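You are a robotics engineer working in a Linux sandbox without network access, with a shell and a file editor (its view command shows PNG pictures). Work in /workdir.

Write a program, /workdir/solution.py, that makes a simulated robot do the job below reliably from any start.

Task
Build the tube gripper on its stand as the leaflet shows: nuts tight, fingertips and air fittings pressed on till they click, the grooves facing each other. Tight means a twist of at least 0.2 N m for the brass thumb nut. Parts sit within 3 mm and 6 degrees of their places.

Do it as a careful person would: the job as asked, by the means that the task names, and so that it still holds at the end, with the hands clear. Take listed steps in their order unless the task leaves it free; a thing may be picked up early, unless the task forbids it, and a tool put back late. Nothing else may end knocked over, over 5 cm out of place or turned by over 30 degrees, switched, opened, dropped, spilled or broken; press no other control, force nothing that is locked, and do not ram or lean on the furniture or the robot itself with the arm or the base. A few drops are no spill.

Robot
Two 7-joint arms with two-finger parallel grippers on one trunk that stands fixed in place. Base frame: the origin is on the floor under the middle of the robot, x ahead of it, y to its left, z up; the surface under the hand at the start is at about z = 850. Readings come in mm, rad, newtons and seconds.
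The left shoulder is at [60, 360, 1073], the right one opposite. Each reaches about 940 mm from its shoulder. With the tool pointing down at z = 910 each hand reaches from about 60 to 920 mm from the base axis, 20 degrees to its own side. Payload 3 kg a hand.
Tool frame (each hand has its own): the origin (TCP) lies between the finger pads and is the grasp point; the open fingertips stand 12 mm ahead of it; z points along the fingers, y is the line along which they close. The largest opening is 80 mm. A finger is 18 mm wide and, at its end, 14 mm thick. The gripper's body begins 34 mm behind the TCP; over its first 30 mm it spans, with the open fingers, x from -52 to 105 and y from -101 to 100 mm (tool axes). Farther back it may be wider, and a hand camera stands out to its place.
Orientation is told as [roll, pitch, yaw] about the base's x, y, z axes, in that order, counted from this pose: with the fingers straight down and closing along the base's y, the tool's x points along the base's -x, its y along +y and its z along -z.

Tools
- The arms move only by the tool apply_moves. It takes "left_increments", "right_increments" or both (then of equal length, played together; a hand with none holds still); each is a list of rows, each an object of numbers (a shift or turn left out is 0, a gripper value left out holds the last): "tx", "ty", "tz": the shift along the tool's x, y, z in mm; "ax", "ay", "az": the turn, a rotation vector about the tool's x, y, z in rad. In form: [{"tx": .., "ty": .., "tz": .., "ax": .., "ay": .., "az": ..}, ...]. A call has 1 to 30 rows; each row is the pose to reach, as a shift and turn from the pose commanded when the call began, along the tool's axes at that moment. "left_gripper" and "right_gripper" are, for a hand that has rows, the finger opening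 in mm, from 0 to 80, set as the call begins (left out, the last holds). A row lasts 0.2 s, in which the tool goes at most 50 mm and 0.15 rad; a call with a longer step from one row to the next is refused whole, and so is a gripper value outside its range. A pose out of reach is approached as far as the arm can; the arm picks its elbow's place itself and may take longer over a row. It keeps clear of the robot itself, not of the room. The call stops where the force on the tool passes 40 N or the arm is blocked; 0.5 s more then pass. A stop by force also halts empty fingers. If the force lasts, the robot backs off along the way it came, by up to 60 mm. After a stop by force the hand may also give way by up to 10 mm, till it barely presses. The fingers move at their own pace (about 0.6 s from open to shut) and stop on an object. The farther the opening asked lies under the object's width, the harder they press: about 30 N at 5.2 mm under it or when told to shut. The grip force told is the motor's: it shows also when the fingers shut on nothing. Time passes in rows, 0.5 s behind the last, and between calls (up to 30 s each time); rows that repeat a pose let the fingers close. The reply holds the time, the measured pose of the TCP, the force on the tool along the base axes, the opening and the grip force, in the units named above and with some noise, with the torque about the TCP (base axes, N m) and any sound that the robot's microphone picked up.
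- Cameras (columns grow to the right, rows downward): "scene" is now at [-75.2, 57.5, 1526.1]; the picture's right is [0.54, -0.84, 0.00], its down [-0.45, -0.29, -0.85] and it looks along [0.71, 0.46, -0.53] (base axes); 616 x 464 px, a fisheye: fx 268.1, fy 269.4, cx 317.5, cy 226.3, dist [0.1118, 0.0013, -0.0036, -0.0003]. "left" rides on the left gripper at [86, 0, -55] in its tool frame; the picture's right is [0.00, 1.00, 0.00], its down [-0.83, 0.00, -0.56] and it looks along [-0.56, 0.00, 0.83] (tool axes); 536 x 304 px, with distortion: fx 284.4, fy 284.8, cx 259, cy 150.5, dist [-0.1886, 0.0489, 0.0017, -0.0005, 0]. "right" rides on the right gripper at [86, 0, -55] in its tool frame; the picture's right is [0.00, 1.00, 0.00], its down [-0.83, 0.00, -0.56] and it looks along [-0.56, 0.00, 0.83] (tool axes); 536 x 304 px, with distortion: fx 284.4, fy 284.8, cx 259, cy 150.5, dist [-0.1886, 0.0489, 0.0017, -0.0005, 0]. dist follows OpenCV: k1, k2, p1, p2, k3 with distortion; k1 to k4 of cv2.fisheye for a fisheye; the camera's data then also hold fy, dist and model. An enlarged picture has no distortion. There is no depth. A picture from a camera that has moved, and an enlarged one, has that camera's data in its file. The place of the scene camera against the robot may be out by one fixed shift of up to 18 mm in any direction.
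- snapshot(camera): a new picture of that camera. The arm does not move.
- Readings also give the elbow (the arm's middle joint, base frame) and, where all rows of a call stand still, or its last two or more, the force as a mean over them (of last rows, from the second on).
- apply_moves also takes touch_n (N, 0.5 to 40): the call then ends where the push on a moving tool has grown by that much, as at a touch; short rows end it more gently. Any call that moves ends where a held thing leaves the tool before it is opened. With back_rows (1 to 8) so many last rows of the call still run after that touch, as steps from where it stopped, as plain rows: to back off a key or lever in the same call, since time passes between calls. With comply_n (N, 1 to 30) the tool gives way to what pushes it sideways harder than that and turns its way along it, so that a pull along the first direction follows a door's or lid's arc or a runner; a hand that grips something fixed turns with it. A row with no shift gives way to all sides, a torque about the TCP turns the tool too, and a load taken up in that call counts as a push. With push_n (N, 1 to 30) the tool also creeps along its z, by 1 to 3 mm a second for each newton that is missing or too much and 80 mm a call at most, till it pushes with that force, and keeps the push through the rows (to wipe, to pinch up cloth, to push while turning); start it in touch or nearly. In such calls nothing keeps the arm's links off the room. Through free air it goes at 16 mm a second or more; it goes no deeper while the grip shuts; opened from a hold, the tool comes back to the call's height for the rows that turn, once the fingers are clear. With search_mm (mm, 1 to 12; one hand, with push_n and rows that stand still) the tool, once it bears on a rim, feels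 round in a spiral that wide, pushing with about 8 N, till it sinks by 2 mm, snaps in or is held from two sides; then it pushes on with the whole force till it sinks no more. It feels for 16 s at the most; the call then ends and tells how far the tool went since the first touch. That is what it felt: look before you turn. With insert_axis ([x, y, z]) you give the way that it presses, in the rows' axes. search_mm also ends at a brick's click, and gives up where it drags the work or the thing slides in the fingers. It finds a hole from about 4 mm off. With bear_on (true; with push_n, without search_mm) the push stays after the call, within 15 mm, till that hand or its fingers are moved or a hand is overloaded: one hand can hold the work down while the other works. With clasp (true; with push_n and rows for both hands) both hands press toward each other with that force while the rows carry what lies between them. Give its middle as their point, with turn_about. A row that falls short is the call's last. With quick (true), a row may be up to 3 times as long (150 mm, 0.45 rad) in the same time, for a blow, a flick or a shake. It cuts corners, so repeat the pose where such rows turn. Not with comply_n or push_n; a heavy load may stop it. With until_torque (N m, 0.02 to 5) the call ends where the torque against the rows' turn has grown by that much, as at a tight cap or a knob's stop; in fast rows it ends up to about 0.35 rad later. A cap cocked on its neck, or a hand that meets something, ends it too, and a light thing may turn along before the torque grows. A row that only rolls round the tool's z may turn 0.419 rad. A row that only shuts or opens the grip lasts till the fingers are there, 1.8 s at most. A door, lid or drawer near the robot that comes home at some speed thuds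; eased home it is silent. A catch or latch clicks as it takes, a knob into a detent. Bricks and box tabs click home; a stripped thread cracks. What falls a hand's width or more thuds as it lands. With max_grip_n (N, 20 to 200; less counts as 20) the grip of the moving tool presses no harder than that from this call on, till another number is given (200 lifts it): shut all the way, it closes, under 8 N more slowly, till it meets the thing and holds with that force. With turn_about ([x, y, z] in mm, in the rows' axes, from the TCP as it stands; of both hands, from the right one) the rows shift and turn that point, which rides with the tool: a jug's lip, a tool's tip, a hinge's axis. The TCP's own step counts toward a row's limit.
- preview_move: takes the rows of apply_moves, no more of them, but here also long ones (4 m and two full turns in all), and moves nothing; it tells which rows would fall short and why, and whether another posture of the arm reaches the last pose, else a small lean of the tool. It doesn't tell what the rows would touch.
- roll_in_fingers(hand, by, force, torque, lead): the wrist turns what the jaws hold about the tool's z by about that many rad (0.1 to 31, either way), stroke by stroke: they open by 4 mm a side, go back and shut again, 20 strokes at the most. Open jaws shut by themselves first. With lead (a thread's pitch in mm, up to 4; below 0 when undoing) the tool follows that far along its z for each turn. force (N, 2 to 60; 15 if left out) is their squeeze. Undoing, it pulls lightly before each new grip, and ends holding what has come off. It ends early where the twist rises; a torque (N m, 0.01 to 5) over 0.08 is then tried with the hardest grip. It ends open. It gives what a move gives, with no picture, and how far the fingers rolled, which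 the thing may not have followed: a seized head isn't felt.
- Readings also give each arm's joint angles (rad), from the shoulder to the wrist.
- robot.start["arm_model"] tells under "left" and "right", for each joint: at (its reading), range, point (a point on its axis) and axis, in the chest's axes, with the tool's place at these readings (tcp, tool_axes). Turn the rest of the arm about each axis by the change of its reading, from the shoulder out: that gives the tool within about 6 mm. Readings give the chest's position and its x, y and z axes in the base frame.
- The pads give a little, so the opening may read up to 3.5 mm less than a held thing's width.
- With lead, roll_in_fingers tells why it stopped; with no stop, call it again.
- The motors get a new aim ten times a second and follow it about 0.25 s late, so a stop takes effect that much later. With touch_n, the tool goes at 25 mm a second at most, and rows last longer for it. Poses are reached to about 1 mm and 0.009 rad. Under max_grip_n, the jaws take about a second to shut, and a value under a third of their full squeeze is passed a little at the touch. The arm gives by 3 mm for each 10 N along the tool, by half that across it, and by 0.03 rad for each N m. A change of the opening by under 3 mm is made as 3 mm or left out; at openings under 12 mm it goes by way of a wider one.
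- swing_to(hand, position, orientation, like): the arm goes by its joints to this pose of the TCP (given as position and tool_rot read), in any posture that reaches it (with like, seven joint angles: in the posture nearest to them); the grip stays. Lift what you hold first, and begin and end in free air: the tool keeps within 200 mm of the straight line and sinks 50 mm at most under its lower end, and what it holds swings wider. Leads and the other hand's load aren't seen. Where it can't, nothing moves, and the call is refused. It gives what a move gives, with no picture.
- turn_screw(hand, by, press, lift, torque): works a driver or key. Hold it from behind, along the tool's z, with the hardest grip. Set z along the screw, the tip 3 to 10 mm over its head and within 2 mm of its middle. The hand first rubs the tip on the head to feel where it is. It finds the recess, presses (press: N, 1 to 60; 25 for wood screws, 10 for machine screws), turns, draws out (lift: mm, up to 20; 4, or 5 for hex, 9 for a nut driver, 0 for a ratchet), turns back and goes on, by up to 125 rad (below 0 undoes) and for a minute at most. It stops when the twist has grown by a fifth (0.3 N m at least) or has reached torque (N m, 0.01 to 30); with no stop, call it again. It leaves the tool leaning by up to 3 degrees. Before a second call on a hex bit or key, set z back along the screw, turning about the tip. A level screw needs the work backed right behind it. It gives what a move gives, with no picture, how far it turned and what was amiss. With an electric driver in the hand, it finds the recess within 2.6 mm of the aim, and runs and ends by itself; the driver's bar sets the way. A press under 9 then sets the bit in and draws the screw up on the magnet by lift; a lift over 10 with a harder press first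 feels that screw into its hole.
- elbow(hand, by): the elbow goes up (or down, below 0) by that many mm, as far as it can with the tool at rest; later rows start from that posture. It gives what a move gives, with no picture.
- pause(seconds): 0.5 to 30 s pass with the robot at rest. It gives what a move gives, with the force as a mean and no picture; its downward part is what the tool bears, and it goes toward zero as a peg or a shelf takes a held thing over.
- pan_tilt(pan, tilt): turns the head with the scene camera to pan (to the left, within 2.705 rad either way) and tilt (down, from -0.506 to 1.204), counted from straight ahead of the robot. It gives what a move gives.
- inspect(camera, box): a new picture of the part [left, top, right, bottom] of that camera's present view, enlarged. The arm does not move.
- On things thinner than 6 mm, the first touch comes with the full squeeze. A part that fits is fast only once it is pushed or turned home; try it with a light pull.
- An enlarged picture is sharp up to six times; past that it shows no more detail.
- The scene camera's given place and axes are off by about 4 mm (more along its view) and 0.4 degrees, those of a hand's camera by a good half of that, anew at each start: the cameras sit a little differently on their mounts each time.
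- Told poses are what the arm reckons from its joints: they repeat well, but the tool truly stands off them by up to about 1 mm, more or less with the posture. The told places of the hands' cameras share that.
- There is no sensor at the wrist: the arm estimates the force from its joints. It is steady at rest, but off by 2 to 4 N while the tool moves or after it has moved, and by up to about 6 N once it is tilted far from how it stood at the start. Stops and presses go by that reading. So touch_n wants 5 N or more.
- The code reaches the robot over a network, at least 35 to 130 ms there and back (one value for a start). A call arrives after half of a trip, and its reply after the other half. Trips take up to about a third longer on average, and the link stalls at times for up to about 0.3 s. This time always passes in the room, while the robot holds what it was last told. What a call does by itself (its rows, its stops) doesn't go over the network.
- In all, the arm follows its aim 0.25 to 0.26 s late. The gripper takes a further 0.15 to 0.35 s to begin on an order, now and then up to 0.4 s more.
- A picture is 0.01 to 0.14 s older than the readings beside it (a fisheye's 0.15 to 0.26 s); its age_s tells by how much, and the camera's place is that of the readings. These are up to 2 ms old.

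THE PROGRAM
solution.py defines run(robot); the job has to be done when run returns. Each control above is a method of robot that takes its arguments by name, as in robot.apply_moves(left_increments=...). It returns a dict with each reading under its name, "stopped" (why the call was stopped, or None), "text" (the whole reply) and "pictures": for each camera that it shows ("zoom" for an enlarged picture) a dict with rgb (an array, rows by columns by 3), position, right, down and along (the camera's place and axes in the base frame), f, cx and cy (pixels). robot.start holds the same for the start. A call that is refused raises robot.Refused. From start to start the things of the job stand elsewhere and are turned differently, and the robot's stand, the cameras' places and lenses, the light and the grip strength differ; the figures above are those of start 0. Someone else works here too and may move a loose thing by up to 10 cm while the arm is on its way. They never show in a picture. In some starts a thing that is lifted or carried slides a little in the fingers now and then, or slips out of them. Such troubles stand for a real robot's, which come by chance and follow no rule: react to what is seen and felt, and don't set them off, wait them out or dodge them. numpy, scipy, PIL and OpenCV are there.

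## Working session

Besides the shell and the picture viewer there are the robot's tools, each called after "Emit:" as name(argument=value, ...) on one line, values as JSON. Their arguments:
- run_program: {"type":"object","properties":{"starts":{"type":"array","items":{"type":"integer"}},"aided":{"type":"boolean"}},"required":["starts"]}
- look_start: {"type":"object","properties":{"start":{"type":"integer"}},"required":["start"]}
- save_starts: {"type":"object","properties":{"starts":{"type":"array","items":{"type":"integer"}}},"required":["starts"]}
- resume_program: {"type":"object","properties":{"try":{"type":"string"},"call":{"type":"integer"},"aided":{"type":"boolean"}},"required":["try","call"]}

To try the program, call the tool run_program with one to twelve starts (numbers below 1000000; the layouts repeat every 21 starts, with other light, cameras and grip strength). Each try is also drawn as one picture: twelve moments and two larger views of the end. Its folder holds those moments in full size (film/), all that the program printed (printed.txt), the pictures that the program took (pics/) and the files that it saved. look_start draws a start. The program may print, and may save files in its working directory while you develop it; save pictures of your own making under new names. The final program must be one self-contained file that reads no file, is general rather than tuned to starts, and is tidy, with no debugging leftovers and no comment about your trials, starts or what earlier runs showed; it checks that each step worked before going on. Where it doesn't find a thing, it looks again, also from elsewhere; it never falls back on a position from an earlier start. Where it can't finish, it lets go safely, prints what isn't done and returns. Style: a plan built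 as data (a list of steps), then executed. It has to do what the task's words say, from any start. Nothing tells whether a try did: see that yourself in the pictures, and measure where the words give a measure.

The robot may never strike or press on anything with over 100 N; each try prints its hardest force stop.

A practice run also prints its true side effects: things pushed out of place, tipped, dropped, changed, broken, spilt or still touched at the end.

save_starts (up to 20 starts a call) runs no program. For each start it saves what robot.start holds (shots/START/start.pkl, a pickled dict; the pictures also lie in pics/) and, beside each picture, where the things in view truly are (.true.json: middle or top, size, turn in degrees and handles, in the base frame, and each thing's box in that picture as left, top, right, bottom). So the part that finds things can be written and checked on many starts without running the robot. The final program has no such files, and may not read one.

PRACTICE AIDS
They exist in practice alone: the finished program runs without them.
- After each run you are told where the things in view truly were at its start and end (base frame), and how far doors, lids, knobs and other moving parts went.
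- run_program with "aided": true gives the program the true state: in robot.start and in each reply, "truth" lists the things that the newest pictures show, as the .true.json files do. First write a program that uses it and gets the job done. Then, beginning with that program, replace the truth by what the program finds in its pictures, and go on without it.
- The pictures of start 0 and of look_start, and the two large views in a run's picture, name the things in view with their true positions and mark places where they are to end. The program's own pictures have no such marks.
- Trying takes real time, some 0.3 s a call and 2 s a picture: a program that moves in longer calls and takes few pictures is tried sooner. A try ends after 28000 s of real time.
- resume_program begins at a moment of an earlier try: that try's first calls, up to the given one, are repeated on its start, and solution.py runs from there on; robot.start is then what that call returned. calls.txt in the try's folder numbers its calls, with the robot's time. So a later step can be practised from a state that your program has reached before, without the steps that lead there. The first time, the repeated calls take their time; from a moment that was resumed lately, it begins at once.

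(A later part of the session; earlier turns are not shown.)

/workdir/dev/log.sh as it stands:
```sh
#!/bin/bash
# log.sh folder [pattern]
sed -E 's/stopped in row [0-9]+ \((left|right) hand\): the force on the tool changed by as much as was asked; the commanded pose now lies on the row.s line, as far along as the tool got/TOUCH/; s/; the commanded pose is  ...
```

```bash
cd /workdir; W=200 dev/log.sh 038_start97 | tail -150
```

```text
 267 434s work 0.76 score 311 at [675.2 73.2 900.1] up [-0. -0. 1.] low 859.2 d [1.81 -4.31 0.97] [-0. 0. 0.6] deg
 267 434s seat finger 0.24 score -43 at [687.3 34.3 944. ] up [-0. 0.01 1. ] low 916.9 d [-0.03 -0. -4.8 ] [0.1 -0.4 0.2] deg UNSURE
 269 439s work 0.76 score 449 at [673.4 73.7 900.6] up [-0. -0. 1.] low 859.6 d [-1.75 0.44 0.41] [0. 0. -0.] deg
 269 439s seat finger 0.25 score -41 at [685.6 34.6 944.8] up [-0.01 0.02 1. ] low 917.4 d [0.03 -0.14 -4.39] [0.6 -1.2 -0.2] deg UNSURE
 278 452s examine left finger 0.61 score 36 at [653.4 32. 899.5] up [-0. 0.89 -0.46] low 883.1
 286 471s likely finger [(0.72, [553.0, 217.0]), (0.61, [686.0, 25.0]), (0.47, [686.0, 108.0]), (0.35, [799.0, 387.0])]
 296 500s examine left finger 0.57 score 39 at [687.1 19.2 921.7] up [0.09 -0.22 -0.97] low 892.5
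 303 514s likely finger [(0.75, [553.0, 217.0]), (0.57, [652.0, 29.0]), (0.55, [579.0, -5.0]), (0.5, [689.0, 112.0])]
 313 542s examine left finger 0.71 score 30 at [670.6 10.7 899. ] up [0.05 -0.01 1. ] low 870.6
 320 555s likely finger [(0.76, [553.0, 217.0]), (0.55, [684.0, 117.0]), (0.48, [838.0, 307.0]), (0.47, [577.0, -4.0])]
 331 586s examine left finger 0.62 score 54 at [679.1 116.8 919. ] up [0. -0.13 -0.99] low 891.7
 339 604s likely finger [(0.7, [553.0, 217.0]), (0.61, [577.0, -3.0]), (0.54, [687.0, 116.0]), (0.52, [684.0, 34.0])]
 351 642s examine right finger 0.74 score 101 at [574.9 -2. 886.3] up [1. 0. -0.] low 858.7
 351 642s NO MOVE
 447 774s survey [665.84 73.94 858.99] -1.12 125951
 447 774s likely finger [(0.8, [553.0, 218.0]), (0.45, [578.0, -4.0]), (0.42, [688.0, 80.0]), (0.34, [715.0, -143.0])]
 452 798s swung right [-0.2 -0.58 -0.08 2.3 -0.04 1.42 -0.25]
 462 812s examine left finger 0.78 score 131 at [551.9 218.5 885.2] up [0.01 0. 1. ] low 858.0
 462 812s move right final width 18 tcp in part [5. 0. 32.] pick [0. -33.] put [-0. 89.] to [686. 66. 921.] up [-0. -0. 1.] cpu 236 mem 218
 469 836s pregrasp finger 0.89 score 162 at [551.1 218.7 884.6] up [0.01 0.01 1. ] low 857.4 d [-0.84 0.25 -1.58] [-0.3 0.2 -0.2] deg
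 474 843s descent None [0.62 -0.3 -0.42] gap 17.3 18
 477 849s work 0.71 score 188 at [673.1 74.3 900.1] up [-0. 0. 1.] low 859.2 d [-0.27 0.59 -0.44] [-0. -0.1 -0.3] deg
 479 851s in hand finger 0.81 score 118 at [685.1 38.5 977.5] up [0. 0. 1.] low 950.4 d [0.52 -0.73 0.07] [-0.2 -0.1 -0.3] deg
 479 851s room 19.01
 481 854s lower TOUCH [0.14 0.57 21.11] [0.4, 1.2, -0.2]
 482 860s search [0.84 2.07 3.91] | stopped in row 3 (right hand): it sank and bears again, or is held from two sides
 485 863s work 0.66 score 335 at [672.8 75.5 899.4] up [-0. -0. 1.] low 858.5 d [-0.36 1.23 -0.68] [0. 0. -0.1] deg
 485 863s seat finger 0.44 score 14 at [684.5 36.7 949.4] up [-0.01 0.02 1. ] low 922.0 d [-0.14 0.17 1.33] [0.6 -1.2 -0.2] deg UNSURE
 485 863s ASTRAY (array([685.07, 38.5 , 947.84]),)
 490 875s swung right [-0.2 -0.58 -0.08 2.3 -0.04 1.42 -0.25]
 494 883s work 0.51 score 111 at [676. 74.3 899. ] up [-0. -0. 1.] low 858.1 d [3.23 -1.16 -0.41] [-0. 0. 0.3] deg UNSURE
 494 883s seat finger 0.36 score -10 at [684.7 36.3 943.7] up [-0.02 0.01 1. ] low 916.1 d [0.08 -0.17 -4.43] [1. -0.7 0.5] deg UNSURE
 496 888s work 0.73 score 195 at [673.9 72.3 900.7] up [0. 0. 1.] low 859.8 d [1.14 -3.21 1.26] [-0. -0. 0.] deg
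 496 888s seat finger 0.49 score 25 at [685.8 33.3 954.7] up [0.01 -0.01 1. ] low 927.2 d [0.05 0.02 5.29] [-0.7 0.8 -0.4] deg UNSURE
 505 900s examine left finger 0.85 score 141 at [686.2 39.8 958.7] up [0.23 0.02 0.97] low 925.9
 505 900s move left final width 18 tcp in part [5. 0. 32.] pick [-14. -91.] put [0. -91.] to [685. 64. 921.] up [-0. -0. 1.] cpu 246 mem 218
 508 911s pregrasp finger 0.80 score 84 at [685.9 40. 958.9] up [0.23 0.01 0.97] low 926.2 d [-0.28 0.2 0.17] [0.1 0.4 -0. ] deg
 513 919s descent None [-0.34 0.01 0.16] gap 17.3 18
 516 921s work 0.77 score 347 at [674.7 73.5 901.7] up [-0. 0. 1.] low 860.8 d [0.82 1.26 1.04] [0. -0.1 -0.1] deg
 518 923s in hand finger 0.76 score 52 at [685.2 37.5 978.7] up [-0. -0. 1.] low 951.6 d [0.03 0.22 -0.85] [0.1 0.1 0. ] deg
 518 923s room 19.4
 522 928s lower TOUCH [-0.17 0.46 20.71] [-0.1, -0.2, -0.4]
 523 933s search [0.23 1.96 4.21] | stopped in row 3 (left hand): it sank and bears again, or is held from two sides
 526 937s work 0.80 score 196 at [674.2 72.9 900.5] up [0. 0. 1.] low 859.6 d [-0.59 -0.64 -1.21] [-0. 0.1 0.1] deg
 526 937s seat finger 0.65 score 38 at [685.9 33.9 945.1] up [-0. -0. 1.] low 917.9 d [0.01 0.02 -4.15] [0.3 0.2 0.5] deg
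 526 937s ASTRAY (array([684.62, 36.49, 948.11]),)
 529 943s work 0.65 score 251 at [675.4 74.3 900.4] up [0. 0. 1.] low 859.4 d [1.27 1.37 -0.17] [-0. -0. 0.2] deg
 529 943s seat finger 0.35 score -16 at [687.3 35.3 950.6] up [0. -0.02 1. ] low 923.3 d [-0.05 -0.01 1.52] [-0.2 1. -0.2] deg UNSURE
 531 947s work 0.70 score 173 at [674. 72.3 900.3] up [-0. 0. 1.] low 859.4 d [-1.39 -1.97 -0.05] [0. 0. -0.3] deg
 531 947s seat finger 0.49 score 18 at [685.5 33.3 945.1] up [0. -0.01 1. ] low 917.9 d [-0.24 0.06 -3.91] [-0.2 0.5 0. ] deg UNSURE
 540 959s examine left finger 0.69 score 73 at [687. 31.3 914.5] up [0.17 -0.03 -0.99] low 883.8
 547 975s likely finger [(0.76, [687.0, 39.0]), (0.53, [579.0, -4.0]), (0.28, [799.0, -412.0]), (0.28, [883.0, -70.0])]
 558 1002s examine left finger 0.83 score 146 at [686.1 38.7 958.4] up [0.18 0.02 0.98] low 926.8
 558 1002s move right final width 18 tcp in part [5. 0. 32.] pick [10. 89.] put [0. 89.] to [686. 62. 922.] up [0. 0. 1.] cpu 278 mem 218
 566 1028s pregrasp finger 0.71 score 101 at [684.4 40.1 957.3] up [0.18 0.01 0.98] low 925.8 d [-1.67 1.34 -1.07] [0.2 0.4 -0.4] deg
 571 1036s descent None [0.19 -0.14 0.85] gap 17.3 18
 574 1038s work 0.66 score 162 at [672.9 74.9 899.7] up [-0. 0. 1.] low 858.9 d [-1.17 2.61 -0.57] [0. 0. -0.1] deg
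 576 1040s in hand finger 0.83 score 123 at [684.3 36.4 978.1] up [0.01 0.01 1. ] low 950.8 d [0.33 -0.24 -0.18] [-0.4 -0.2 -0.4] deg
 576 1040s room 19.61
 578 1045s lower None [0.21 -0.41 0.07] [0.9, 0.6, 4.0]
 581 1048s work 0.68 score 373 at [673.1 75.8 899.5] up [-0. -0. 1.] low 858.6 d [0.19 0.92 -0.28] [0. 0. 0.2] deg
 581 1048s seat finger 0.72 score 92 at [684.7 36.9 948. ] up [-0.01 0. 1. ] low 920.8 d [-0.11 0.08 -0.11] [0.4 -0.3 -0.2] deg
 581 1048s ===== left finger
 581 1048s likely finger [(0.4, [586.0, -12.0]), (0.28, [799.0, -412.0]), (0.28, [912.0, 466.0]), (0.28, [596.0, -128.0])]
 590 1073s examine right finger 0.73 score 97 at [574.9 -2.2 886.2] up [1. -0. -0.] low 858.6
 590 1073s NO MOVE
 607 1115s likely finger [(0.67, [689.0, 35.0]), (0.55, [687.0, 111.0]), (0.54, [577.0, -4.0]), (0.28, [799.0, -412.0])]
 617 1144s examine left finger 0.88 score 133 at [685.6 35.8 950.6] up [0. -0.01 1. ] low 923.5
 617 1144s NO MOVE
 620 1163s dragged [0. 39.77 0. ] None
 631 1175s examine left finger 0.76 score 44 at [686.4 80.1 901.8] up [-0. -0.97 0.25] low 886.9
 639 1194s likely finger [(0.65, [694.0, 32.0]), (0.58, [579.0, -4.0]), (0.54, [686.0, 81.0]), (0.42, [599.0, -88.0])]
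 649 1222s examine left finger 0.88 score 120 at [686.2 35.8 949.9] up [0. -0. 1.] low 922.8
 649 1222s NO MOVE
 653 1241s dragged [-15.22 36.74 0. ] None
 664 1255s examine left finger 0.86 score 98 at [686.1 35.8 950.1] up [0. 0. 1.] low 923.0
 664 1255s NO MOVE
 667 1273s dragged [-39.77 0. 0. ] TOUCH
 678 1287s examine left finger 0.57 score 54 at [644.3 27.2 900.7] up [0. 1. -0.04] low 891.3
 678 1287s move right rest width 10 tcp in part [5. 8.6 28.2] pick [-3. -1.] put [-5. 45.] to [451. 71. 860.] up [0. 1. 0.] cpu 390 mem 218
 685 1315s pregrasp finger 0.42 score 6 at [644.9 30. 902.8] up [0.01 1. -0.04] low 893.3 d [0.55 2.76 0.06] [0.2 0. 0.3] deg UNSURE
 685 1315s ASTRAY (array([644.32, 27.22, 902.77]),)
 699 1340s examine left finger 0.59 score 60 at [643. 26.9 897.4] up [0. 1. 0.] low 888.5
 699 1340s move left rest width 10 tcp in part [5. 9. 29.] pick [-0. -1.] put [0. -0.] to [424. 82. 860.] up [0. 1. 0.] cpu 402 mem 218
 702 1355s pregrasp finger 0.46 score 17 at [637.4 28. 899.8] up [0. 1. -0.01] low 890.8 d [-5.54 1.1 2.38] [0.1 0.8 0.1] deg UNSURE
 707 1362s descent None [-0.1 0.46 0.05] gap 0.0 10
 709 1365s ASTRAY (array([642.96, 26.93, 897.39]),)
 719 1379s examine left finger 0.59 score 60 at [642.6 27. 898.3] up [0. 1. 0.01] low 889.4
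 719 1379s move left rest width 10 tcp in part [5. 9. 32.2] pick [6. 179.] put [5. -90.] to [479. 83. 860.] up [0. 1. 0.] cpu 413 mem 218
 723 1400s pregrasp finger 0.30 score -22 at [643.6 28.1 898.1] up [-0. 1. 0.01] low 889.2 d [1.01 1.11 -0.23] [-0.2 -0.2 -0.2] deg UNSURE
 723 1400s ASTRAY (array([642.6 , 26.96, 898.35]),)
 733 1414s examine left finger 0.60 score 64 at [642.5 27.1 897.8] up [0.01 1. 0.01] low 888.7
 733 1414s move right rest width 10 tcp in part [5. 9. 33.] pick [1. 179.] put [0. 135.] to [412. 109. 860.] up [0. 1. 0.] cpu 423 mem 218
 738 1435s swung left [-0.19 -0.58 -0.08 2.3 -0.05 1.42 -0.25]
 742 1446s pregrasp finger 0.36 score -7 at [640.9 29.8 896.8] up [0. 1. 0.01] low 887.9 d [-1.59 2.7 -0.97] [-0.2 -0. 0.3] deg UNSURE
 742 1446s ASTRAY (array([642.54, 27.07, 897.81]),)
 756 1471s examine left finger 0.59 score 59 at [642.6 27.1 897.5] up [0. 1. 0.01] low 888.5
 756 1471s move left rest width 10 tcp in part [5. 9. 29.] pick [-1. -1.] put [0. -45.] to [412. 109. 860.] up [0. 1. 0.] cpu 435 mem 218
 759 1487s pregrasp finger 0.48 score 25 at [641. 30.5 896.8] up [0. 1. 0.01] low 887.8 d [-1.64 3.36 -0.75] [-0.2 -0.1 -0.2] deg UNSURE
 764 1494s descent None [0.46 0.29 -1.29] gap 0.0 10
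 766 1497s ASTRAY (array([642.62, 27.1 , 897.52]),)
 776 1510s examine left finger 0.59 score 44 at [625.1 42.8 871.6] up [-0.08 0.09 -0.99] low 846.2
 783 1524s likely finger [(0.74, [688.0, 34.0]), (0.33, [780.0, -155.0]), (0.29, [719.0, -143.0]), (0.28, [868.0, 300.0])]
 794 1554s examine left finger 0.85 score 122 at [686.5 34.7 950.6] up [0. -0. 1.] low 923.5
 794 1554s NO MOVE
 797 1572s dragged [-15.22 -36.74 0. ] TOUCH
 809 1587s examine left finger 0.74 score 47 at [672.4 34.4 901.1] up [-0.01 0.42 -0.91] low 875.3
 817 1607s likely finger [(0.42, [704.0, -2.0]), (0.41, [686.0, 33.0]), (0.37, [619.0, -114.0]), (0.33, [597.0, -206.0])]
 827 1634s examine left finger 0.82 score 98 at [686.5 33.6 950.5] up [0. -0. 1.] low 923.4
 827 1634s NO MOVE
 830 1650s dragged [-0. -39.77 0. ] TOUCH
 841 1663s examine left finger 0.80 score 50 at [690.3 30.3 902.9] up [-0.01 0.11 -0.99] low 875.9
 848 1677s likely finger [(0.42, [717.0, 148.0]), (0.38, [602.0, -196.0]), (0.32, [718.0, 541.0]), (0.32, [873.0, 219.0])]
 859 1705s examine left finger 0.85 score 97 at [686.5 33.7 950.7] up [0. 0.01 1. ] low 923.5
 859 1705s NO MOVE
 863 1721s dragged [15.22 36.74 0. ] None
 875 1733s examine left finger 0.51 score 25 at [681.8 30.6 943.6] up [0.02 -0.43 -0.9 ] low 917.2 UNSURE
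 882 1748s likely finger [(0.56, [578.0, -4.0]), (0.54, [688.0, 34.0]), (0.51, [687.0, 112.0]), (0.49, [689.0, 34.0])]
 892 1774s examine left finger 0.85 score 102 at [686.7 33.9 950.4] up [0. 0.01 1. ] low 923.2
 892 1774s NO MOVE
 896 1792s dragged [0. 39.77 0. ] None
 907 1804s examine left finger 0.68 score 26 at [693.4 28.8 901.2] up [0.01 0.15 -0.99] low 873.7
 914 1817s likely finger [(0.62, [693.0, 32.0]), (0.56, [578.0, -4.0]), (0.53, [686.0, 113.0]), (0.44, [682.0, -197.0])]
 924 1843s examine left finger 0.85 score 91 at [686.3 34. 950.4] up [0. 0. 1.] low 923.3
 924 1843s NO MOVE
 928 1862s dragged [-15.22 36.74 0. ] None
 939 1876s examine left finger 0.78 score 81 at [686.3 34.1 951.2] up [0. 0.01 1. ] low 924.1
 939 1876s NO MOVE
 942 1891s dragged [-0. -39.77 0. ] TOUCH
 953 1904s examine left finger 0.59 score 48 at [686.3 13. 895.7] up [0.02 -0.98 -0.2 ] low 883.7
 960 1919s likely finger [(0.66, [682.0, 114.0]), (0.49, [578.0, -4.0]), (0.42, [717.0, 147.0]), (0.39, [868.0, 511.0])]
 970 1948s examine left finger 0.55 score 26 at [681.1 112.1 902. ] up [-0.02 -0.29 -0.96] low 875.6
 977 1964s likely finger [(0.59, [578.0, -5.0]), (0.52, [687.0, 115.0]), (0.32, [882.0, 303.0]), (0.32, [595.0, -190.0])]
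 989 2000s examine right finger 0.80 score 117 at [575.1 -2.8 886.2] up [1. -0. -0.] low 858.5
 989 2000s NO MOVE
1006 2036s likely finger [(0.57, [578.0, -5.0]), (0.54, [689.0, 79.0]), (0.4, [686.0, 33.0]), (0.32, [665.0, -210.0])]
1017 2063s examine left finger 0.74 score 42 at [689.4 36.8 904.5] up [0.02 -0.05 -1. ] low 876.9
1024 2078s likely finger [(0.62, [578.0, -5.0]), (0.56, [686.0, 110.0]), (0.55, [688.0, 79.0]), (0.39, [890.0, 450.0])]
1035 2109s examine left finger 0.89 score 132 at [686.8 34.4 950. ] up [0. -0. 1.] low 922.9
1035 2109s NO MOVE
1039 2132s dragged [15.22 36.74 0. ] None
1050 2145s examine left finger 0.45 score 10 at [676.2 43.3 893.9] up [-0.01 0.68 -0.74] low 871.6 UNSURE
1057 2158s likely finger [(0.67, [689.0, 34.0]), (0.56, [578.0, -4.0]), (0.52, [688.0, 80.0]), (0.39, [890.0, 450.0])]
1068 2192s examine left finger 0.89 score 132 at [686.7 34.5 950. ] up [0. -0. 1.] low 922.9
1068 2192s NO MOVE
1073 2216s dragged [0. 39.77 0. ] None
1074 2218s FAILED left finger
1079 2229s swung left [-0.2 -0.58 -0.08 2.3 -0.04 1.42 -0.26]
Stopped: could not fit the finger
Not done: left finger, right thumb nut, left thumb nut, right fingertip, left fingertip, right air fitting, left air fitting, right jaw sensor, left jaw sensor
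```

```bash
cd /workdir; W=220 dev/log.sh 038_start97 | head -90; ls runs/038_start97 runs/038_start97/state runs/038_start97/film
```

```text
 2 3s swung left [-0.2 -0.58 -0.08 2.29 -0.04 1.43 -0.25]
 4 6s swung right [-0.19 -0.58 -0.08 2.3 -0.04 1.42 -0.26]
 7 7s calibrate 0.81
 10 10s calibrate 0.93
 12 13s board [673.64 60.67] 256.92 616.48
 93 101s survey [666.56 73.29 859. ] -1.3 115783
 106 123s examine left 0.82 score 266 at [675. 72.7 872.5] up [-0. -0. 1.] low 858.4
 106 123s likely finger [(0.81, [629.0, 269.0]), (0.69, [552.0, 218.0]), (0.38, [714.0, 369.0]), (0.36, [713.0, 366.0])]
 106 123s likely thumb nut [(0.69, [812.0, 60.0]), (0.67, [799.0, 7.0]), (0.26, [647.0, -222.0]), (0.25, [853.0, -102.0])]
 106 123s likely fingertip [(0.7, [716.0, -143.0]), (0.59, [812.0, -77.0])]
 106 123s likely air fitting [(0.7, [548.0, -271.0]), (0.6, [548.0, -271.0]), (0.59, [514.0, 6.0]), (0.56, [514.0, 7.0])]
 106 123s likely jaw sensor [(0.7, [639.0, -203.0]), (0.65, [518.0, -125.0]), (0.26, [792.0, 10.0]), (0.16, [555.0, -265.0])]
 106 123s ===== thumb nut into the open
 116 160s examine left thumb nut 0.74 score 49 col 0.80 at [790.2 11.7 868.4] up [0. -0. 1.] low 860.3
 116 160s future cost 0.47
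 116 160s future cost 0.47
 123 169s ===== thumb nut into the open
 134 186s examine left thumb nut 0.81 score 60 col 0.66 at [807.6 62.2 864.6] up [0.99 0.14 -0.01] low 852.0
 134 186s future cost inf
 134 186s move left rest width 25.2 tcp in part [-5.6 0. 15.1] pick [-10. -4.] put [-10. -0.] to [424. 0. 864.] up [-1. -0. 0.] cpu 51 mem 181
 137 194s pregrasp thumb nut 0.70 score 54 at [807.7 62.5 864. ] up [-1. 0. -0.01] low 851.4 d [0.1 0.33 0.47] [-0. -0.1 -0.1] deg
 142 201s descent None [-0.05 0.08 0.17] gap 24.5 25.2
 146 209s in hand thumb nut 0.68 score 53 col 0.93 at [431.1 -0.6 879.1] up [-1. 0. -0.] low 866.5 d [-0.15 -0.31 0.01] [0. 0.2 0.1] deg
 149 214s future cost 0.08
 160 233s ===== fingertip into the open
 171 248s examine right fingertip 0.89 score 73 at [814. -78.2 861.1] up [0. 1. 0.01] low 851.0
 171 248s future cost 1.83
 171 248s future cost 1.83
 178 257s ===== body on the stand
 178 257s likely gripper body [(0.7, [750.0, 346.0]), (0.22, [654.0, 262.0]), (0.19, [607.0, 228.0]), (0.1, [905.0, 476.0])]
 191 282s examine left gripper body 0.82 score 521 at [748.8 345.5 891.2] up [-0. -0. 1.] low 857.9
 191 282s move left rest width 42.5 tcp in part [-0.2 16. 34. ] pick [5. -62.] put [5. 45.] to [431. 140. 851.] up [0. 0. 1.] cpu 64 mem 184
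 194 291s pregrasp gripper body 0.78 score 403 at [748.8 345.6 891.5] up [-0. 0. 1.] low 858.0 d [-0. 0.07 -0.78] [-0.2 0.2 -0.1] deg
 199 299s descent None [0.05 0.59 -0.59] gap 43.9 42.5
 203 307s in hand gripper body 0.77 score 270 at [431.8 140.3 900. ] up [0. -0. 1.] low 866.8 d [0.03 0.37 0.38] [-0.1 -0.1 -0. ] deg
 216 326s examine left gripper body 0.78 score 495 at [431. 139.3 883.1] up [0. 0.01 1. ] low 849.6
 216 326s move right final width 42.5 tcp in part [0. 16. 34.] pick [1. 45.] put [0. 89.] to [671. 73. 876.] up [0. 0. 1.] cpu 68 mem 184
 223 345s pregrasp gripper body 0.77 score 390 at [430.8 140.2 882.9] up [0. 0.01 1. ] low 849.4 d [-0.19 0.83 -1.58] [0.1 0.3 -0.2] deg
 228 353s descent None [-0.12 -0.11 0.15] gap 43.9 42.5
 231 357s work 0.66 score 69 at [672.8 74.5 873.2] up [0. 0. 1.] low 859.4 d [-2.13 1.7 -0.35] [-0. -0. -0.8] deg
 233 359s in hand gripper body 0.77 score 271 at [669.3 74.8 930.9] up [-0. -0.01 1. ] low 897.5 d [0.16 -0.55 -0.56] [0.2 0.5 0.1] deg
 233 359s room 22.89
 237 366s lower None [0.14 -0.12 -1.1 ] [0.1, 1.3, -0.7]
 240 369s work 0.67 score 99 at [673.4 77.6 872.1] up [-0. -0. 1.] low 858.3 d [0.51 3.1 -1.1 ] [0. 0. 0.3] deg
 240 369s seat gripper body 0.57 score 174 at [669.8 77.4 906.9] up [0.01 -0. 1. ] low 873.1 d [-0.19 -0.23 -0.19] [-0.6 0. 0.1] deg
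 240 369s ===== right finger
 240 369s likely finger [(0.8, [629.0, 270.0]), (0.68, [550.0, 218.0]), (0.29, [550.0, -260.0]), (0.28, [529.0, 40.0])]
 246 398s swung right [-0.2 -0.58 -0.08 2.3 -0.04 1.42 -0.26]
 256 412s examine left finger 0.81 score 140 at [630. 270.7 885.5] up [0. -0. 1.] low 858.4
 256 412s move left final width 10 tcp in part [5. -0. 35.] pick [0. -104.] put [0. -1.] to [686. 66. 921.] up [-0. -0. 1.] cpu 88 mem 184
 259 419s pregrasp finger 0.86 score 149 at [629.6 270.6 885.8] up [0. 0. 1.] low 858.7 d [-0.38 -0.1 -0.35] [-0.2 0. -0.2] deg
 262 424s descent None [-0.28 -0.14 0.24] gap 9.5 10
 264 430s ASTRAY (array([684.11, 29.26, 985.56]),)
 267 434s work 0.76 score 311 at [675.2 73.2 900.1] up [-0. -0. 1.] low 859.2 d [1.81 -4.31 0.97] [-0. 0. 0.6] deg
 267 434s seat finger 0.24 score -43 at [687.3 34.3 944. ] up [-0. 0.01 1. ] low 916.9 d [-0.03 -0. -4.8 ] [0.1 -0.4 0.2] deg UNSURE
 269 439s work 0.76 score 449 at [673.4 73.7 900.6] up [-0. -0. 1.] low 859.6 d [-1.75 0.44 0.41] [0. 0. -0.] deg
 269 439s seat finger 0.25 score -41 at [685.6 34.6 944.8] up [-0.01 0.02 1. ] low 917.4 d [0.03 -0.14 -4.39] [0.6 -1.2 -0.2] deg UNSURE
 278 452s examine left finger 0.61 score 36 at [653.4 32. 899.5] up [-0. 0.89 -0.46] low 883.1
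 286 471s likely finger [(0.72, [553.0, 217.0]), (0.61, [686.0, 25.0]), (0.47, [686.0, 108.0]), (0.35, [799.0, 387.0])]
 296 500s examine left finger 0.57 score 39 at [687.1 19.2 921.7] up [0.09 -0.22 -0.97] low 892.5
 303 514s likely finger [(0.75, [553.0, 217.0]), (0.57, [652.0, 29.0]), (0.55, [579.0, -5.0]), (0.5, [689.0, 112.0])]
 313 542s examine left finger 0.71 score 30 at [670.6 10.7 899. ] up [0.05 -0.01 1. ] low 870.6
 320 555s likely finger [(0.76, [553.0, 217.0]), (0.55, [684.0, 117.0]), (0.48, [838.0, 307.0]), (0.47, [577.0, -4.0])]
 331 586s examine left finger 0.62 score 54 at [679.1 116.8 919. ] up [0. -0.13 -0.99] low 891.7
 339 604s likely finger [(0.7, [553.0, 217.0]), (0.61, [577.0, -3.0]), (0.54, [687.0, 116.0]), (0.52, [684.0, 34.0])]
 351 642s examine right finger 0.74 score 101 at [574.9 -2. 886.3] up [1. 0. -0.] low 858.7
 351 642s NO MOVE
 447 774s survey [665.84 73.94 858.99] -1.12 125951
 447 774s likely finger [(0.8, [553.0, 218.0]), (0.45, [578.0, -4.0]), (0.42, [688.0, 80.0]), (0.34, [715.0, -143.0])]
 452 798s swung right [-0.2 -0.58 -0.08 2.3 -0.04 1.42 -0.25]
 462 812s examine left finger 0.78 score 131 at [551.9 218.5 885.2] up [0.01 0. 1. ] low 858.0
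 462 812s move right final width 18 tcp in part [5. 0. 32.] pick [0. -33.] put [-0. 89.] to [686. 66. 921.] up [-0. -0. 1.] cpu 236 mem 218
 469 836s pregrasp finger 0.89 score 162 at [551.1 218.7 884.6] up [0.01 0.01 1. ] low 857.4 d [-0.84 0.25 -1.58] [-0.3 0.2 -0.2] deg
 474 843s descent None [0.62 -0.3 -0.42] gap 17.3 18
 477 849s work 0.71 score 188 at [673.1 74.3 900.1] up [-0. 0. 1.] low 859.2 d [-0.27 0.59 -0.44] [-0. -0.1 -0.3] deg
 479 851s in hand finger 0.81 score 118 at [685.1 38.5 977.5] up [0. 0. 1.] low 950.4 d [0.52 -0.73 0.07] [-0.2 -0.1 -0.3] deg
 479 851s room 19.01
 481 854s lower TOUCH [0.14 0.57 21.11] [0.4, 1.2, -0.2]
 482 860s search [0.84 2.07 3.91] | stopped in row 3 (right hand): it sank and bears again, or is held from two sides
 485 863s work 0.66 score 335 at [672.8 75.5 899.4] up [-0. -0. 1.] low 858.5 d [-0.36 1.23 -0.68] [0. 0. -0.1] deg
 485 863s seat finger 0.44 score 14 at [684.5 36.7 949.4] up [-0.01 0.02 1. ] low 922.0 d [-0.14 0.17 1.33] [0.6 -1.2 -0.2] deg UNSURE
 485 863s ASTRAY (array([685.07, 38.5 , 947.84]),)
 490 875s swung right [-0.2 -0.58 -0.08 2.3 -0.04 1.42 -0.25]
 494 883s work 0.51 score 111 at [676. 74.3 899. ] up [-0. -0. 1.] low 858.1 d [3.23 -1.16 -0.41] [-0. 0. 0.3] deg UNSURE
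 494 883s seat finger 0.36 score -10 at [684.7 36.3 943.7] up [-0.02 0.01 1. ] low 916.1 d [0.08 -0.17 -4.43] [1. -0.7 0.5] deg UNSURE
 496 888s work 0.73 score 195 at [673.9 72.3 900.7] up [0. 0. 1.] low 859.8 d [1.14 -3.21 1.26] [-0. -0. 0.] deg
 496 888s seat finger 0.49 score 25 at [685.8 33.3 954.7] up [0.01 -0.01 1. ] low 927.2 d [0.05 0.02 5.29] [-0.7 0.8 -0.4] deg UNSURE
 505 900s examine left finger 0.85 score 141 at [686.2 39.8 958.7] up [0.23 0.02 0.97] low 925.9
 505 900s move left final width 18 tcp in part [5. 0. 32.] pick [-14. -91.] put [0. -91.] to [685. 64. 921.] up [-0. -0. 1.] cpu 246 mem 218
 508 911s pregrasp finger 0.80 score 84 at [685.9 40. 958.9] up [0.23 0.01 0.97] low 926.2 d [-0.28 0.2 0.17] [0.1 0.4 -0. ] deg
runs/038_start97:
calls.txt
film
film.png
fits
log.txt
pics
printed.txt
solution.py
state
stuck_1074.png
terrain_0093.png
terrain_0447.png

runs/038_start97/film:
00_0s.png
01_58s.png
02_103s.png
03_207s.png
04_297s.png
05_491s.png
06_737s.png
07_1104s.png
08_1303s.png
09_1604s.png
10_1886s.png
11_2229s.png

runs/038_start97/state:
0106_step.pkl
0123_step.pkl
0160_step.pkl
0178_step.pkl
0236_over.pkl
0240_step.pkl
0351_nomove.pkl
0480_over.pkl
0521_over.pkl
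0577_over.pkl
0581_step.pkl
0590_nomove.pkl
0617_nomove.pkl
0649_nomove.pkl
0664_nomove.pkl
0794_nomove.pkl
0827_nomove.pkl
0859_nomove.pkl
0892_nomove.pkl
0924_nomove.pkl
0939_nomove.pkl
0989_nomove.pkl
1035_nomove.pkl
1068_nomove.pkl
1074_stuck.pkl
```

```bash
cd /workdir; cat src/70_scout.py
```

```text
# ---------------------------------------------------------------- getting about and looking

POSTS = (  # for a survey, on either side: the camera's x and y over the board, the hand's pitch, and the x and radius of each picture
    (-350, 520, -0.3, [(0, 500)]),
    (-350, 170, -0.3, [(0, 500)]),
    (-200, 110, 0.1, [(-130, 115), (90, 150)]),
    (-200, 320, 0.1, [(-130, 115), (90, 150)]),
    (-250, 205, 0.45, [(-290, 120)]),
)


class Stuck(Exception):
    """The job cannot go on."""


class Blocked(Stuck):
    """An arm did not get where it was sent."""


class Astray(Exception):
    """The part is not where it should be; the argument is where it was last."""


def on_board(pose):
    """The pose set level on the board."""
    return frame((*pose[:2, 3], BOARD), heading(pose[:2, 0]) * Z_AXIS)


def check_hold(arm):
    if not arm.holding:
        raise Astray(arm.pose[:3, 3])


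class Workplace:
    """The two arms and what they know of the bench; built is the stand with all that is on it, and work is its pose."""

    def __init__(self, robot):
        self.robot, self.terrain = robot, Terrain()
        self.arms = [Arm(robot, "left"), Arm(robot, "right")]
        self.board, self.work, self.built = None, None, STAND.shape
        self.scans, self.surveys, self.work_lost = [], 0, True

    @property
    def front(self):
        """The part of the bench between the robot and the board, where both arms reach well."""
        return put(self.board, (-205, 0, 0)) * (1, 0, 1)

    def free_spots(self, kind):
        return islice(self.terrain.free_spots(self.front, kind.shape.radius), 3)

    def park(self, arm):
        if not arm.at(arm.home, 30):
            self.cross(arm, arm.home)

    def travel(self, arm, target, load=NOTHING, jaws=None):
        """Bring the hand, with the load's points in it, down on the target, while the other arm keeps out of the way."""
        for other in self.arms:
            if other is not arm:
                self.park(other)
        self.cross(arm, target, load, jaws)

    def cross(self, arm, target, load=NOTHING, jaws=None):
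        """Go to the target directly or, failing that, by way of the arm's home or, with a load, of the front of the bench."""
        detour = from_reading(self.front + 100 * Z_AXIS, (0, 0, 0)) if len(load) else arm.home
        for attempt, stations in enumerate(([target], [detour, target], [detour, target])):
            if attempt == 2:
                self.draw_in(arm, load)
            if all(self.hop(arm, station, load, jaws) for station in stations):
                return
            say('by way of home')  # dev
        arm.misses += [target] * 3
        raise Blocked("found no clear way for the arm")

    def draw_in(self, arm, load):
        """Bring the hand a little nearer to its shoulder, where the arm has more play, rising as far as the things on the way demand."""
        poses = moved(arm.pose, np.outer((20, 40, 60), unit((arm.chain.shoulder - arm.pose[:3, 3]) * (1, 1, 0))))
        rise = max(-self.terrain.headroom(poses, arm.gap, ROOMY, load).min(), 0) * Z_AXIS
        say('HOP draw in', rise)  # dev
        arm.follow([moved(arm.pose, rise), moved(poses[-1], rise)], 10, touch_n=15)

    def hop(self, arm, target, load, jaws):
        """Go up, across and down to the target; tells whether the hand got there."""
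        arm.unlock()
        route = find_route(arm, self.terrain, arm.pose, target, load)
        if route is None:
            return False
        for leg, options in ((route[:1], {}), (route[1:], {}), (target[None], {"touch_n": 15})):
            stopped = None if len(leg) == 1 and arm.at(leg[0], 3) else arm.follow(leg, 25, jaws=jaws, **options)
            if len(load):
                check_hold(arm)
            wrist = arm.chain.wrist(arm.joints[None])[0] + (target - arm.pose)[:3, 3]
            if stopped or not arm.at(leg[-1], 8) or (len(leg) > 1 and self.terrain.above(wrist, 45) < 75):
                say('HOP', stopped, (arm.pose - leg[-1])[:3, 3], turn_of(inv(arm.pose) @ leg[-1]), arm.joints, arm.chain.solve(leg[-1:])[0][0])  # dev
                return False
        if jaws is not None and abs(arm.gap - jaws) > 2:
            arm.jaws(jaws)
        if target is arm.home:
            arm.swing(arm.home)
        return True

    def map_ground(self, built=None):
        """Make the terrain's ground of the board and the work, as it is built by now unless told otherwise."""
        self.terrain.build([thing for thing in ((BOARD_SHAPE, self.board), (built or self.built, self.work)) if thing[1] is not None])

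    def look(self, arm, point, radius):
        """A picture of a loose part, which the work may hide in places."""
        view = arm.look(point, radius)
        if self.work is not None:
            view.blinds += self.built.solids_at(self.work)
        return view

    def scan(self, arm, targets, base, lowest=0):
        """Map what is round each target (point, radius) from the hand's pose and two more, base mm off; gives each target's views."""
        post = arm.pose
        shots = [[arm.look(*target) for target in targets]]
        for way in (CAMERA[:3, 0], 0.8 * CAMERA[:3, 1]):
            shift = base * post[:3, :3] @ way
            within_reach = arm.chain.solve(moved(post, shift)[None])[1][0] >= 0
            arm.follow([moved(post, shift if within_reach else shift * (-1, -1, 0))])
            shots.append([arm.look(*target) for target in targets])
        for views in zip(*shots):
            height = views[0].eye[2] - TABLE
            points, colours = cloud_of(views, 0.45 * height, 3 * height)
            self.terrain.add(points[points[:, 2] > lowest], colours[points[:, 2] > lowest])
        return list(zip(*shots))

    def rescan(self, arm, spot, radius, base):
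        """Replace what is known of the low things round the spot."""
        old = len(self.terrain.points)
        views = self.scan(arm, [(spot, radius)], base)[0]
        points = self.terrain.points
        stale = (np.arange(len(points)) < old) & (points[:, 2] < TABLE + 80) & (norm(points[:, :2] - spot[:2], axis=1) < 1.5 * radius)
        stale[stale] = np.all([view.shows(points[stale]) for view in views], 0)
        self.terrain.forget(stale)
        self.scans.append(views)

    def prepare(self):
        for arm in self.arms:
            arm.swing(arm.home)
        for arm in self.arms:
            for turn in (0.5, -0.5, 0):
                if arm.calibrate():
                    break
                arm.follow([arm.home @ spin(Z_AXIS, turn)])
        self.board = self.spot_board()
        self.survey()
        self.find_work()

    def spot_board(self):
        """The kit's board, roughly, as the head's camera sees it."""
        for pan in (0.15, -0.15, 0.45):
            self.robot.pan_tilt(pan=pan, tilt=0.66)
            view = View(self.robot.inspect(camera="scene", box=[188, 126, 448, 326])["pictures"]["zoom"])
            grey = np.median(view.image, axis=(0, 1))
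            green = ndimage.binary_opening(coloured(view.image * grey.mean() / grey, "green"), iterations=2)
            labels = ndimage.label(ndimage.binary_dilation(green, iterations=14))[0] * green
            if green.any():
                patch = np.argwhere(labels == np.bincount(labels[green]).argmax())[:, ::-1]
                corners = cv2.boxPoints(cv2.minAreaRect(np.float32(view.on_level(patch, BOARD)[:, :2])))
                short, long = sorted(np.diff(corners[:3], axis=0), key=norm)
                say('board', corners.mean(0), norm(short), norm(long))  # dev
                if abs(norm(short) - 250) < 50 and abs(norm(long) - 620) < 60:
                    across = long * np.sign(long[1])
                    return frame((*corners.mean(0), BOARD), (heading(across) - np.pi / 2) * Z_AXIS)
        raise Stuck("did not find the kit's board")

    def survey(self):
        """Map the whole bench round the board, each time from somewhat other places."""
        self.terrain.forget(np.ones(len(self.terrain.points), bool))
        views, aside = [], (0, 70, -70)[self.surveys % 3]
        self.surveys += 1
        for (side, arm), (x, y, slant, sights) in product(zip((1, -1), self.arms), POSTS):
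            post = from_reading((0, 0, 0), (0, slant, 0))
            post[:3, 3] = put(self.board, (x, side * y + aside, 345)) - put(post, CAMERA[:3, 3])
            while strain(arm, post[None], self.terrain)[0] > 1 and post[0, 3] > 350:
                post[:3, 3] += 20 * unit(arm.home[:3, 3] - post[:3, 3])
            with suppress(Blocked):
                self.travel(arm, post, jaws=80)
                targets = [(put(self.board, (ahead, side * y, 0)), radius) for ahead, radius in sights]
                if slant < 0:
                    self.scan(arm, targets, 60, TABLE + 45)
                else:
                    views += [some[0] for some in self.scan(arm, targets, 60)]
        if not views:
            raise Stuck("could not look over the bench")
        self.scans = [views]
        self.board = refine(BOARD_SHAPE, self.board, views, (20, 20, 0.01, 1e-4, 1e-4, 0.1), (25, 18, 12, 8, 5, 3, 2, 1.5)).pose
        self.map_ground()
        say('survey', self.board[:3, 3], np.degrees(heading(self.board[:3, 0])), len(self.terrain.points))  # dev
        keep('terrain', self)  # dev

    def points_on(self, shape, pose, within):
        """Which of the seen points lie on the shape at that pose."""
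        near = norm(self.terrain.points - put(pose, shape.middle), axis=1) < shape.radius + within
        near[near] = depth_in(put(inv(pose), self.terrain.points[near]), shape.solids) > -within
        return near

    def likely_spots(self, kind):
        """Where the latest pictures seem to show a part of that kind, with the merit of each."""
        ranked, radius, points, loose = [], kind.shape.radius, self.terrain.points, self.terrain.loose()
        for spot in self.terrain.candidates(kind, (np.abs(put(inv(self.board), points)[:, :2]) < (400, 540)).all(1)):
            ring = spot + 0.6 * radius * circle(4)
            scans = [[view for view in views if view.shows(ring).sum() > 2] for views in self.scans]
            if any(scans):
                views = [views for views in scans if views][-1][:3]
                fit = kind.recognise(views, spot, 0.7 * radius + 3, self.terrain.levels(spot, radius)[:2], False)
                middle = put(fit.pose, kind.shape.middle)
                about = loose & (norm(points[:, :2] - middle[:2], axis=1) < 1.3 * radius)
                alone = (self.points_on(kind.shape, fit.pose, 6)[about].sum() + 1) / (about.sum() + 1)
                off_board = norm(np.maximum(np.abs(put(inv(self.board), spot)[:2]) - (200, 400), 0))
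                ranked.append((fit.share * fit.hue * (0.4 + 0.6 * alone) / (1 + off_board / 200), middle if fit.share * fit.hue > 0.45 else spot))
        say('likely', kind.name, [(round(float(m), 2), p[:2].round().tolist()) for m, p in sorted(ranked, key=lambda e: -e[0])[:4]])  # dev
        return ranked

    def approach(self, spot, radius, distance, margin):
        """Bring the nearest arm that can see the spot to its first viewpoint; gives that arm and its second viewpoint, or None."""
        for farther, arm in product((1, 1.25, 1.5), sorted(self.arms, key=lambda arm: norm(arm.chain.shoulder - spot))):
            posts = viewpoints(arm, self.terrain, spot, radius, farther * distance, margin)
            if posts is not None:
                self.travel(arm, posts[0], jaws=80)
                return arm, posts[1]
        say('no viewpoints', spot)  # dev
        return None, None

    def remap(self, spot):
        """Map the surroundings of the spot anew."""
        arm = self.approach(spot, 25, 340, 45)[0]
        if arm is not None:
            self.rescan(arm, spot, 150, 45)

    def examine(self, kind, spot):
        """Look closely at the spot from two sides and map it anew; the pose of the part of that kind there, or None."""
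        shape, span = kind.shape, 0.3 * kind.shape.radius + 10
        arm, other_side = self.approach(spot, shape.radius, 175 + 1.3 * shape.radius, WIDE)
        if arm is None:
            return None
        views = [self.look(arm, spot, shape.radius + span)]
        self.rescan(arm, spot, shape.radius + 60, 25)
        self.travel(arm, other_side)
        views.append(self.look(arm, spot, shape.radius + span))
        floors = self.terrain.levels(spot, shape.radius)
        fit = kind.recognise(views, spot, span, floors, True)
        show('examine ' + arm.side, kind, fit, views)  # dev
        built_in = self.work is not None and depth_in(put(inv(self.work) @ fit.pose, shape.middle), self.built.solids) > -3
        if fit.share * fit.hue < 0.55 or fit.score < 1.2 * shape.radius or built_in:
            arm.misses.append(other_side)
            return None
        self.terrain.forget(self.points_on(shape, fit.pose, max(6, shape.radius / 7)))
        drop = min(floors - put(fit.pose, shape.corners)[:, 2].min(), key=abs)
        return moved(fit.pose, drop * (abs(drop) < 3.5) * Z_AXIS)

    def sightings(self, kind, hint):
        """Poses of loose parts of that kind: sought at the hint, then wherever pictures suggest one, then after a new survey."""
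        def promise(merit, spot):
            off = np.inf if hint is None else norm(spot - hint)
            return merit * (1.5 if off < 150 else 1) + 0.4 * np.exp(-off / 60) - 0.5 * sum(norm(spot - other) < 15 for other in tried)

        tried = []
        for attempt, least in enumerate((0.1, 0.0, -0.5)):
            if attempt:
                self.survey()
            for _ in range(5):
                options = [(1, hint)] if hint is not None and not tried else self.likely_spots(kind)
                merit, spot = max(options, key=lambda option: promise(*option), default=(-1, None))
                if spot is None or promise(merit, spot) < least:
                    break
                tried.append(spot)
                pose = self.examine(kind, spot)
                if pose is not None:
                    yield pose
                elif merit > 0.5:
                    self.remap(spot)
        raise Stuck(f"found no {kind.name} that a hand could take")

    def find_work(self):
        """Find the stand, with all that is on it; till then, what was known of it counts as seen points."""
        hint = put(self.board if self.work is None else self.work, self.built.middle * (0, 0, 1))
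        if self.work is not None:
            points = put(self.work, self.built.points)
            self.terrain.add(points, np.full_like(points, 255))
        self.work = None
        self.map_ground()
        self.work, self.work_lost = on_board(next(self.sightings(replace(STAND, shape=self.built), hint))), False
        self.map_ground()
```

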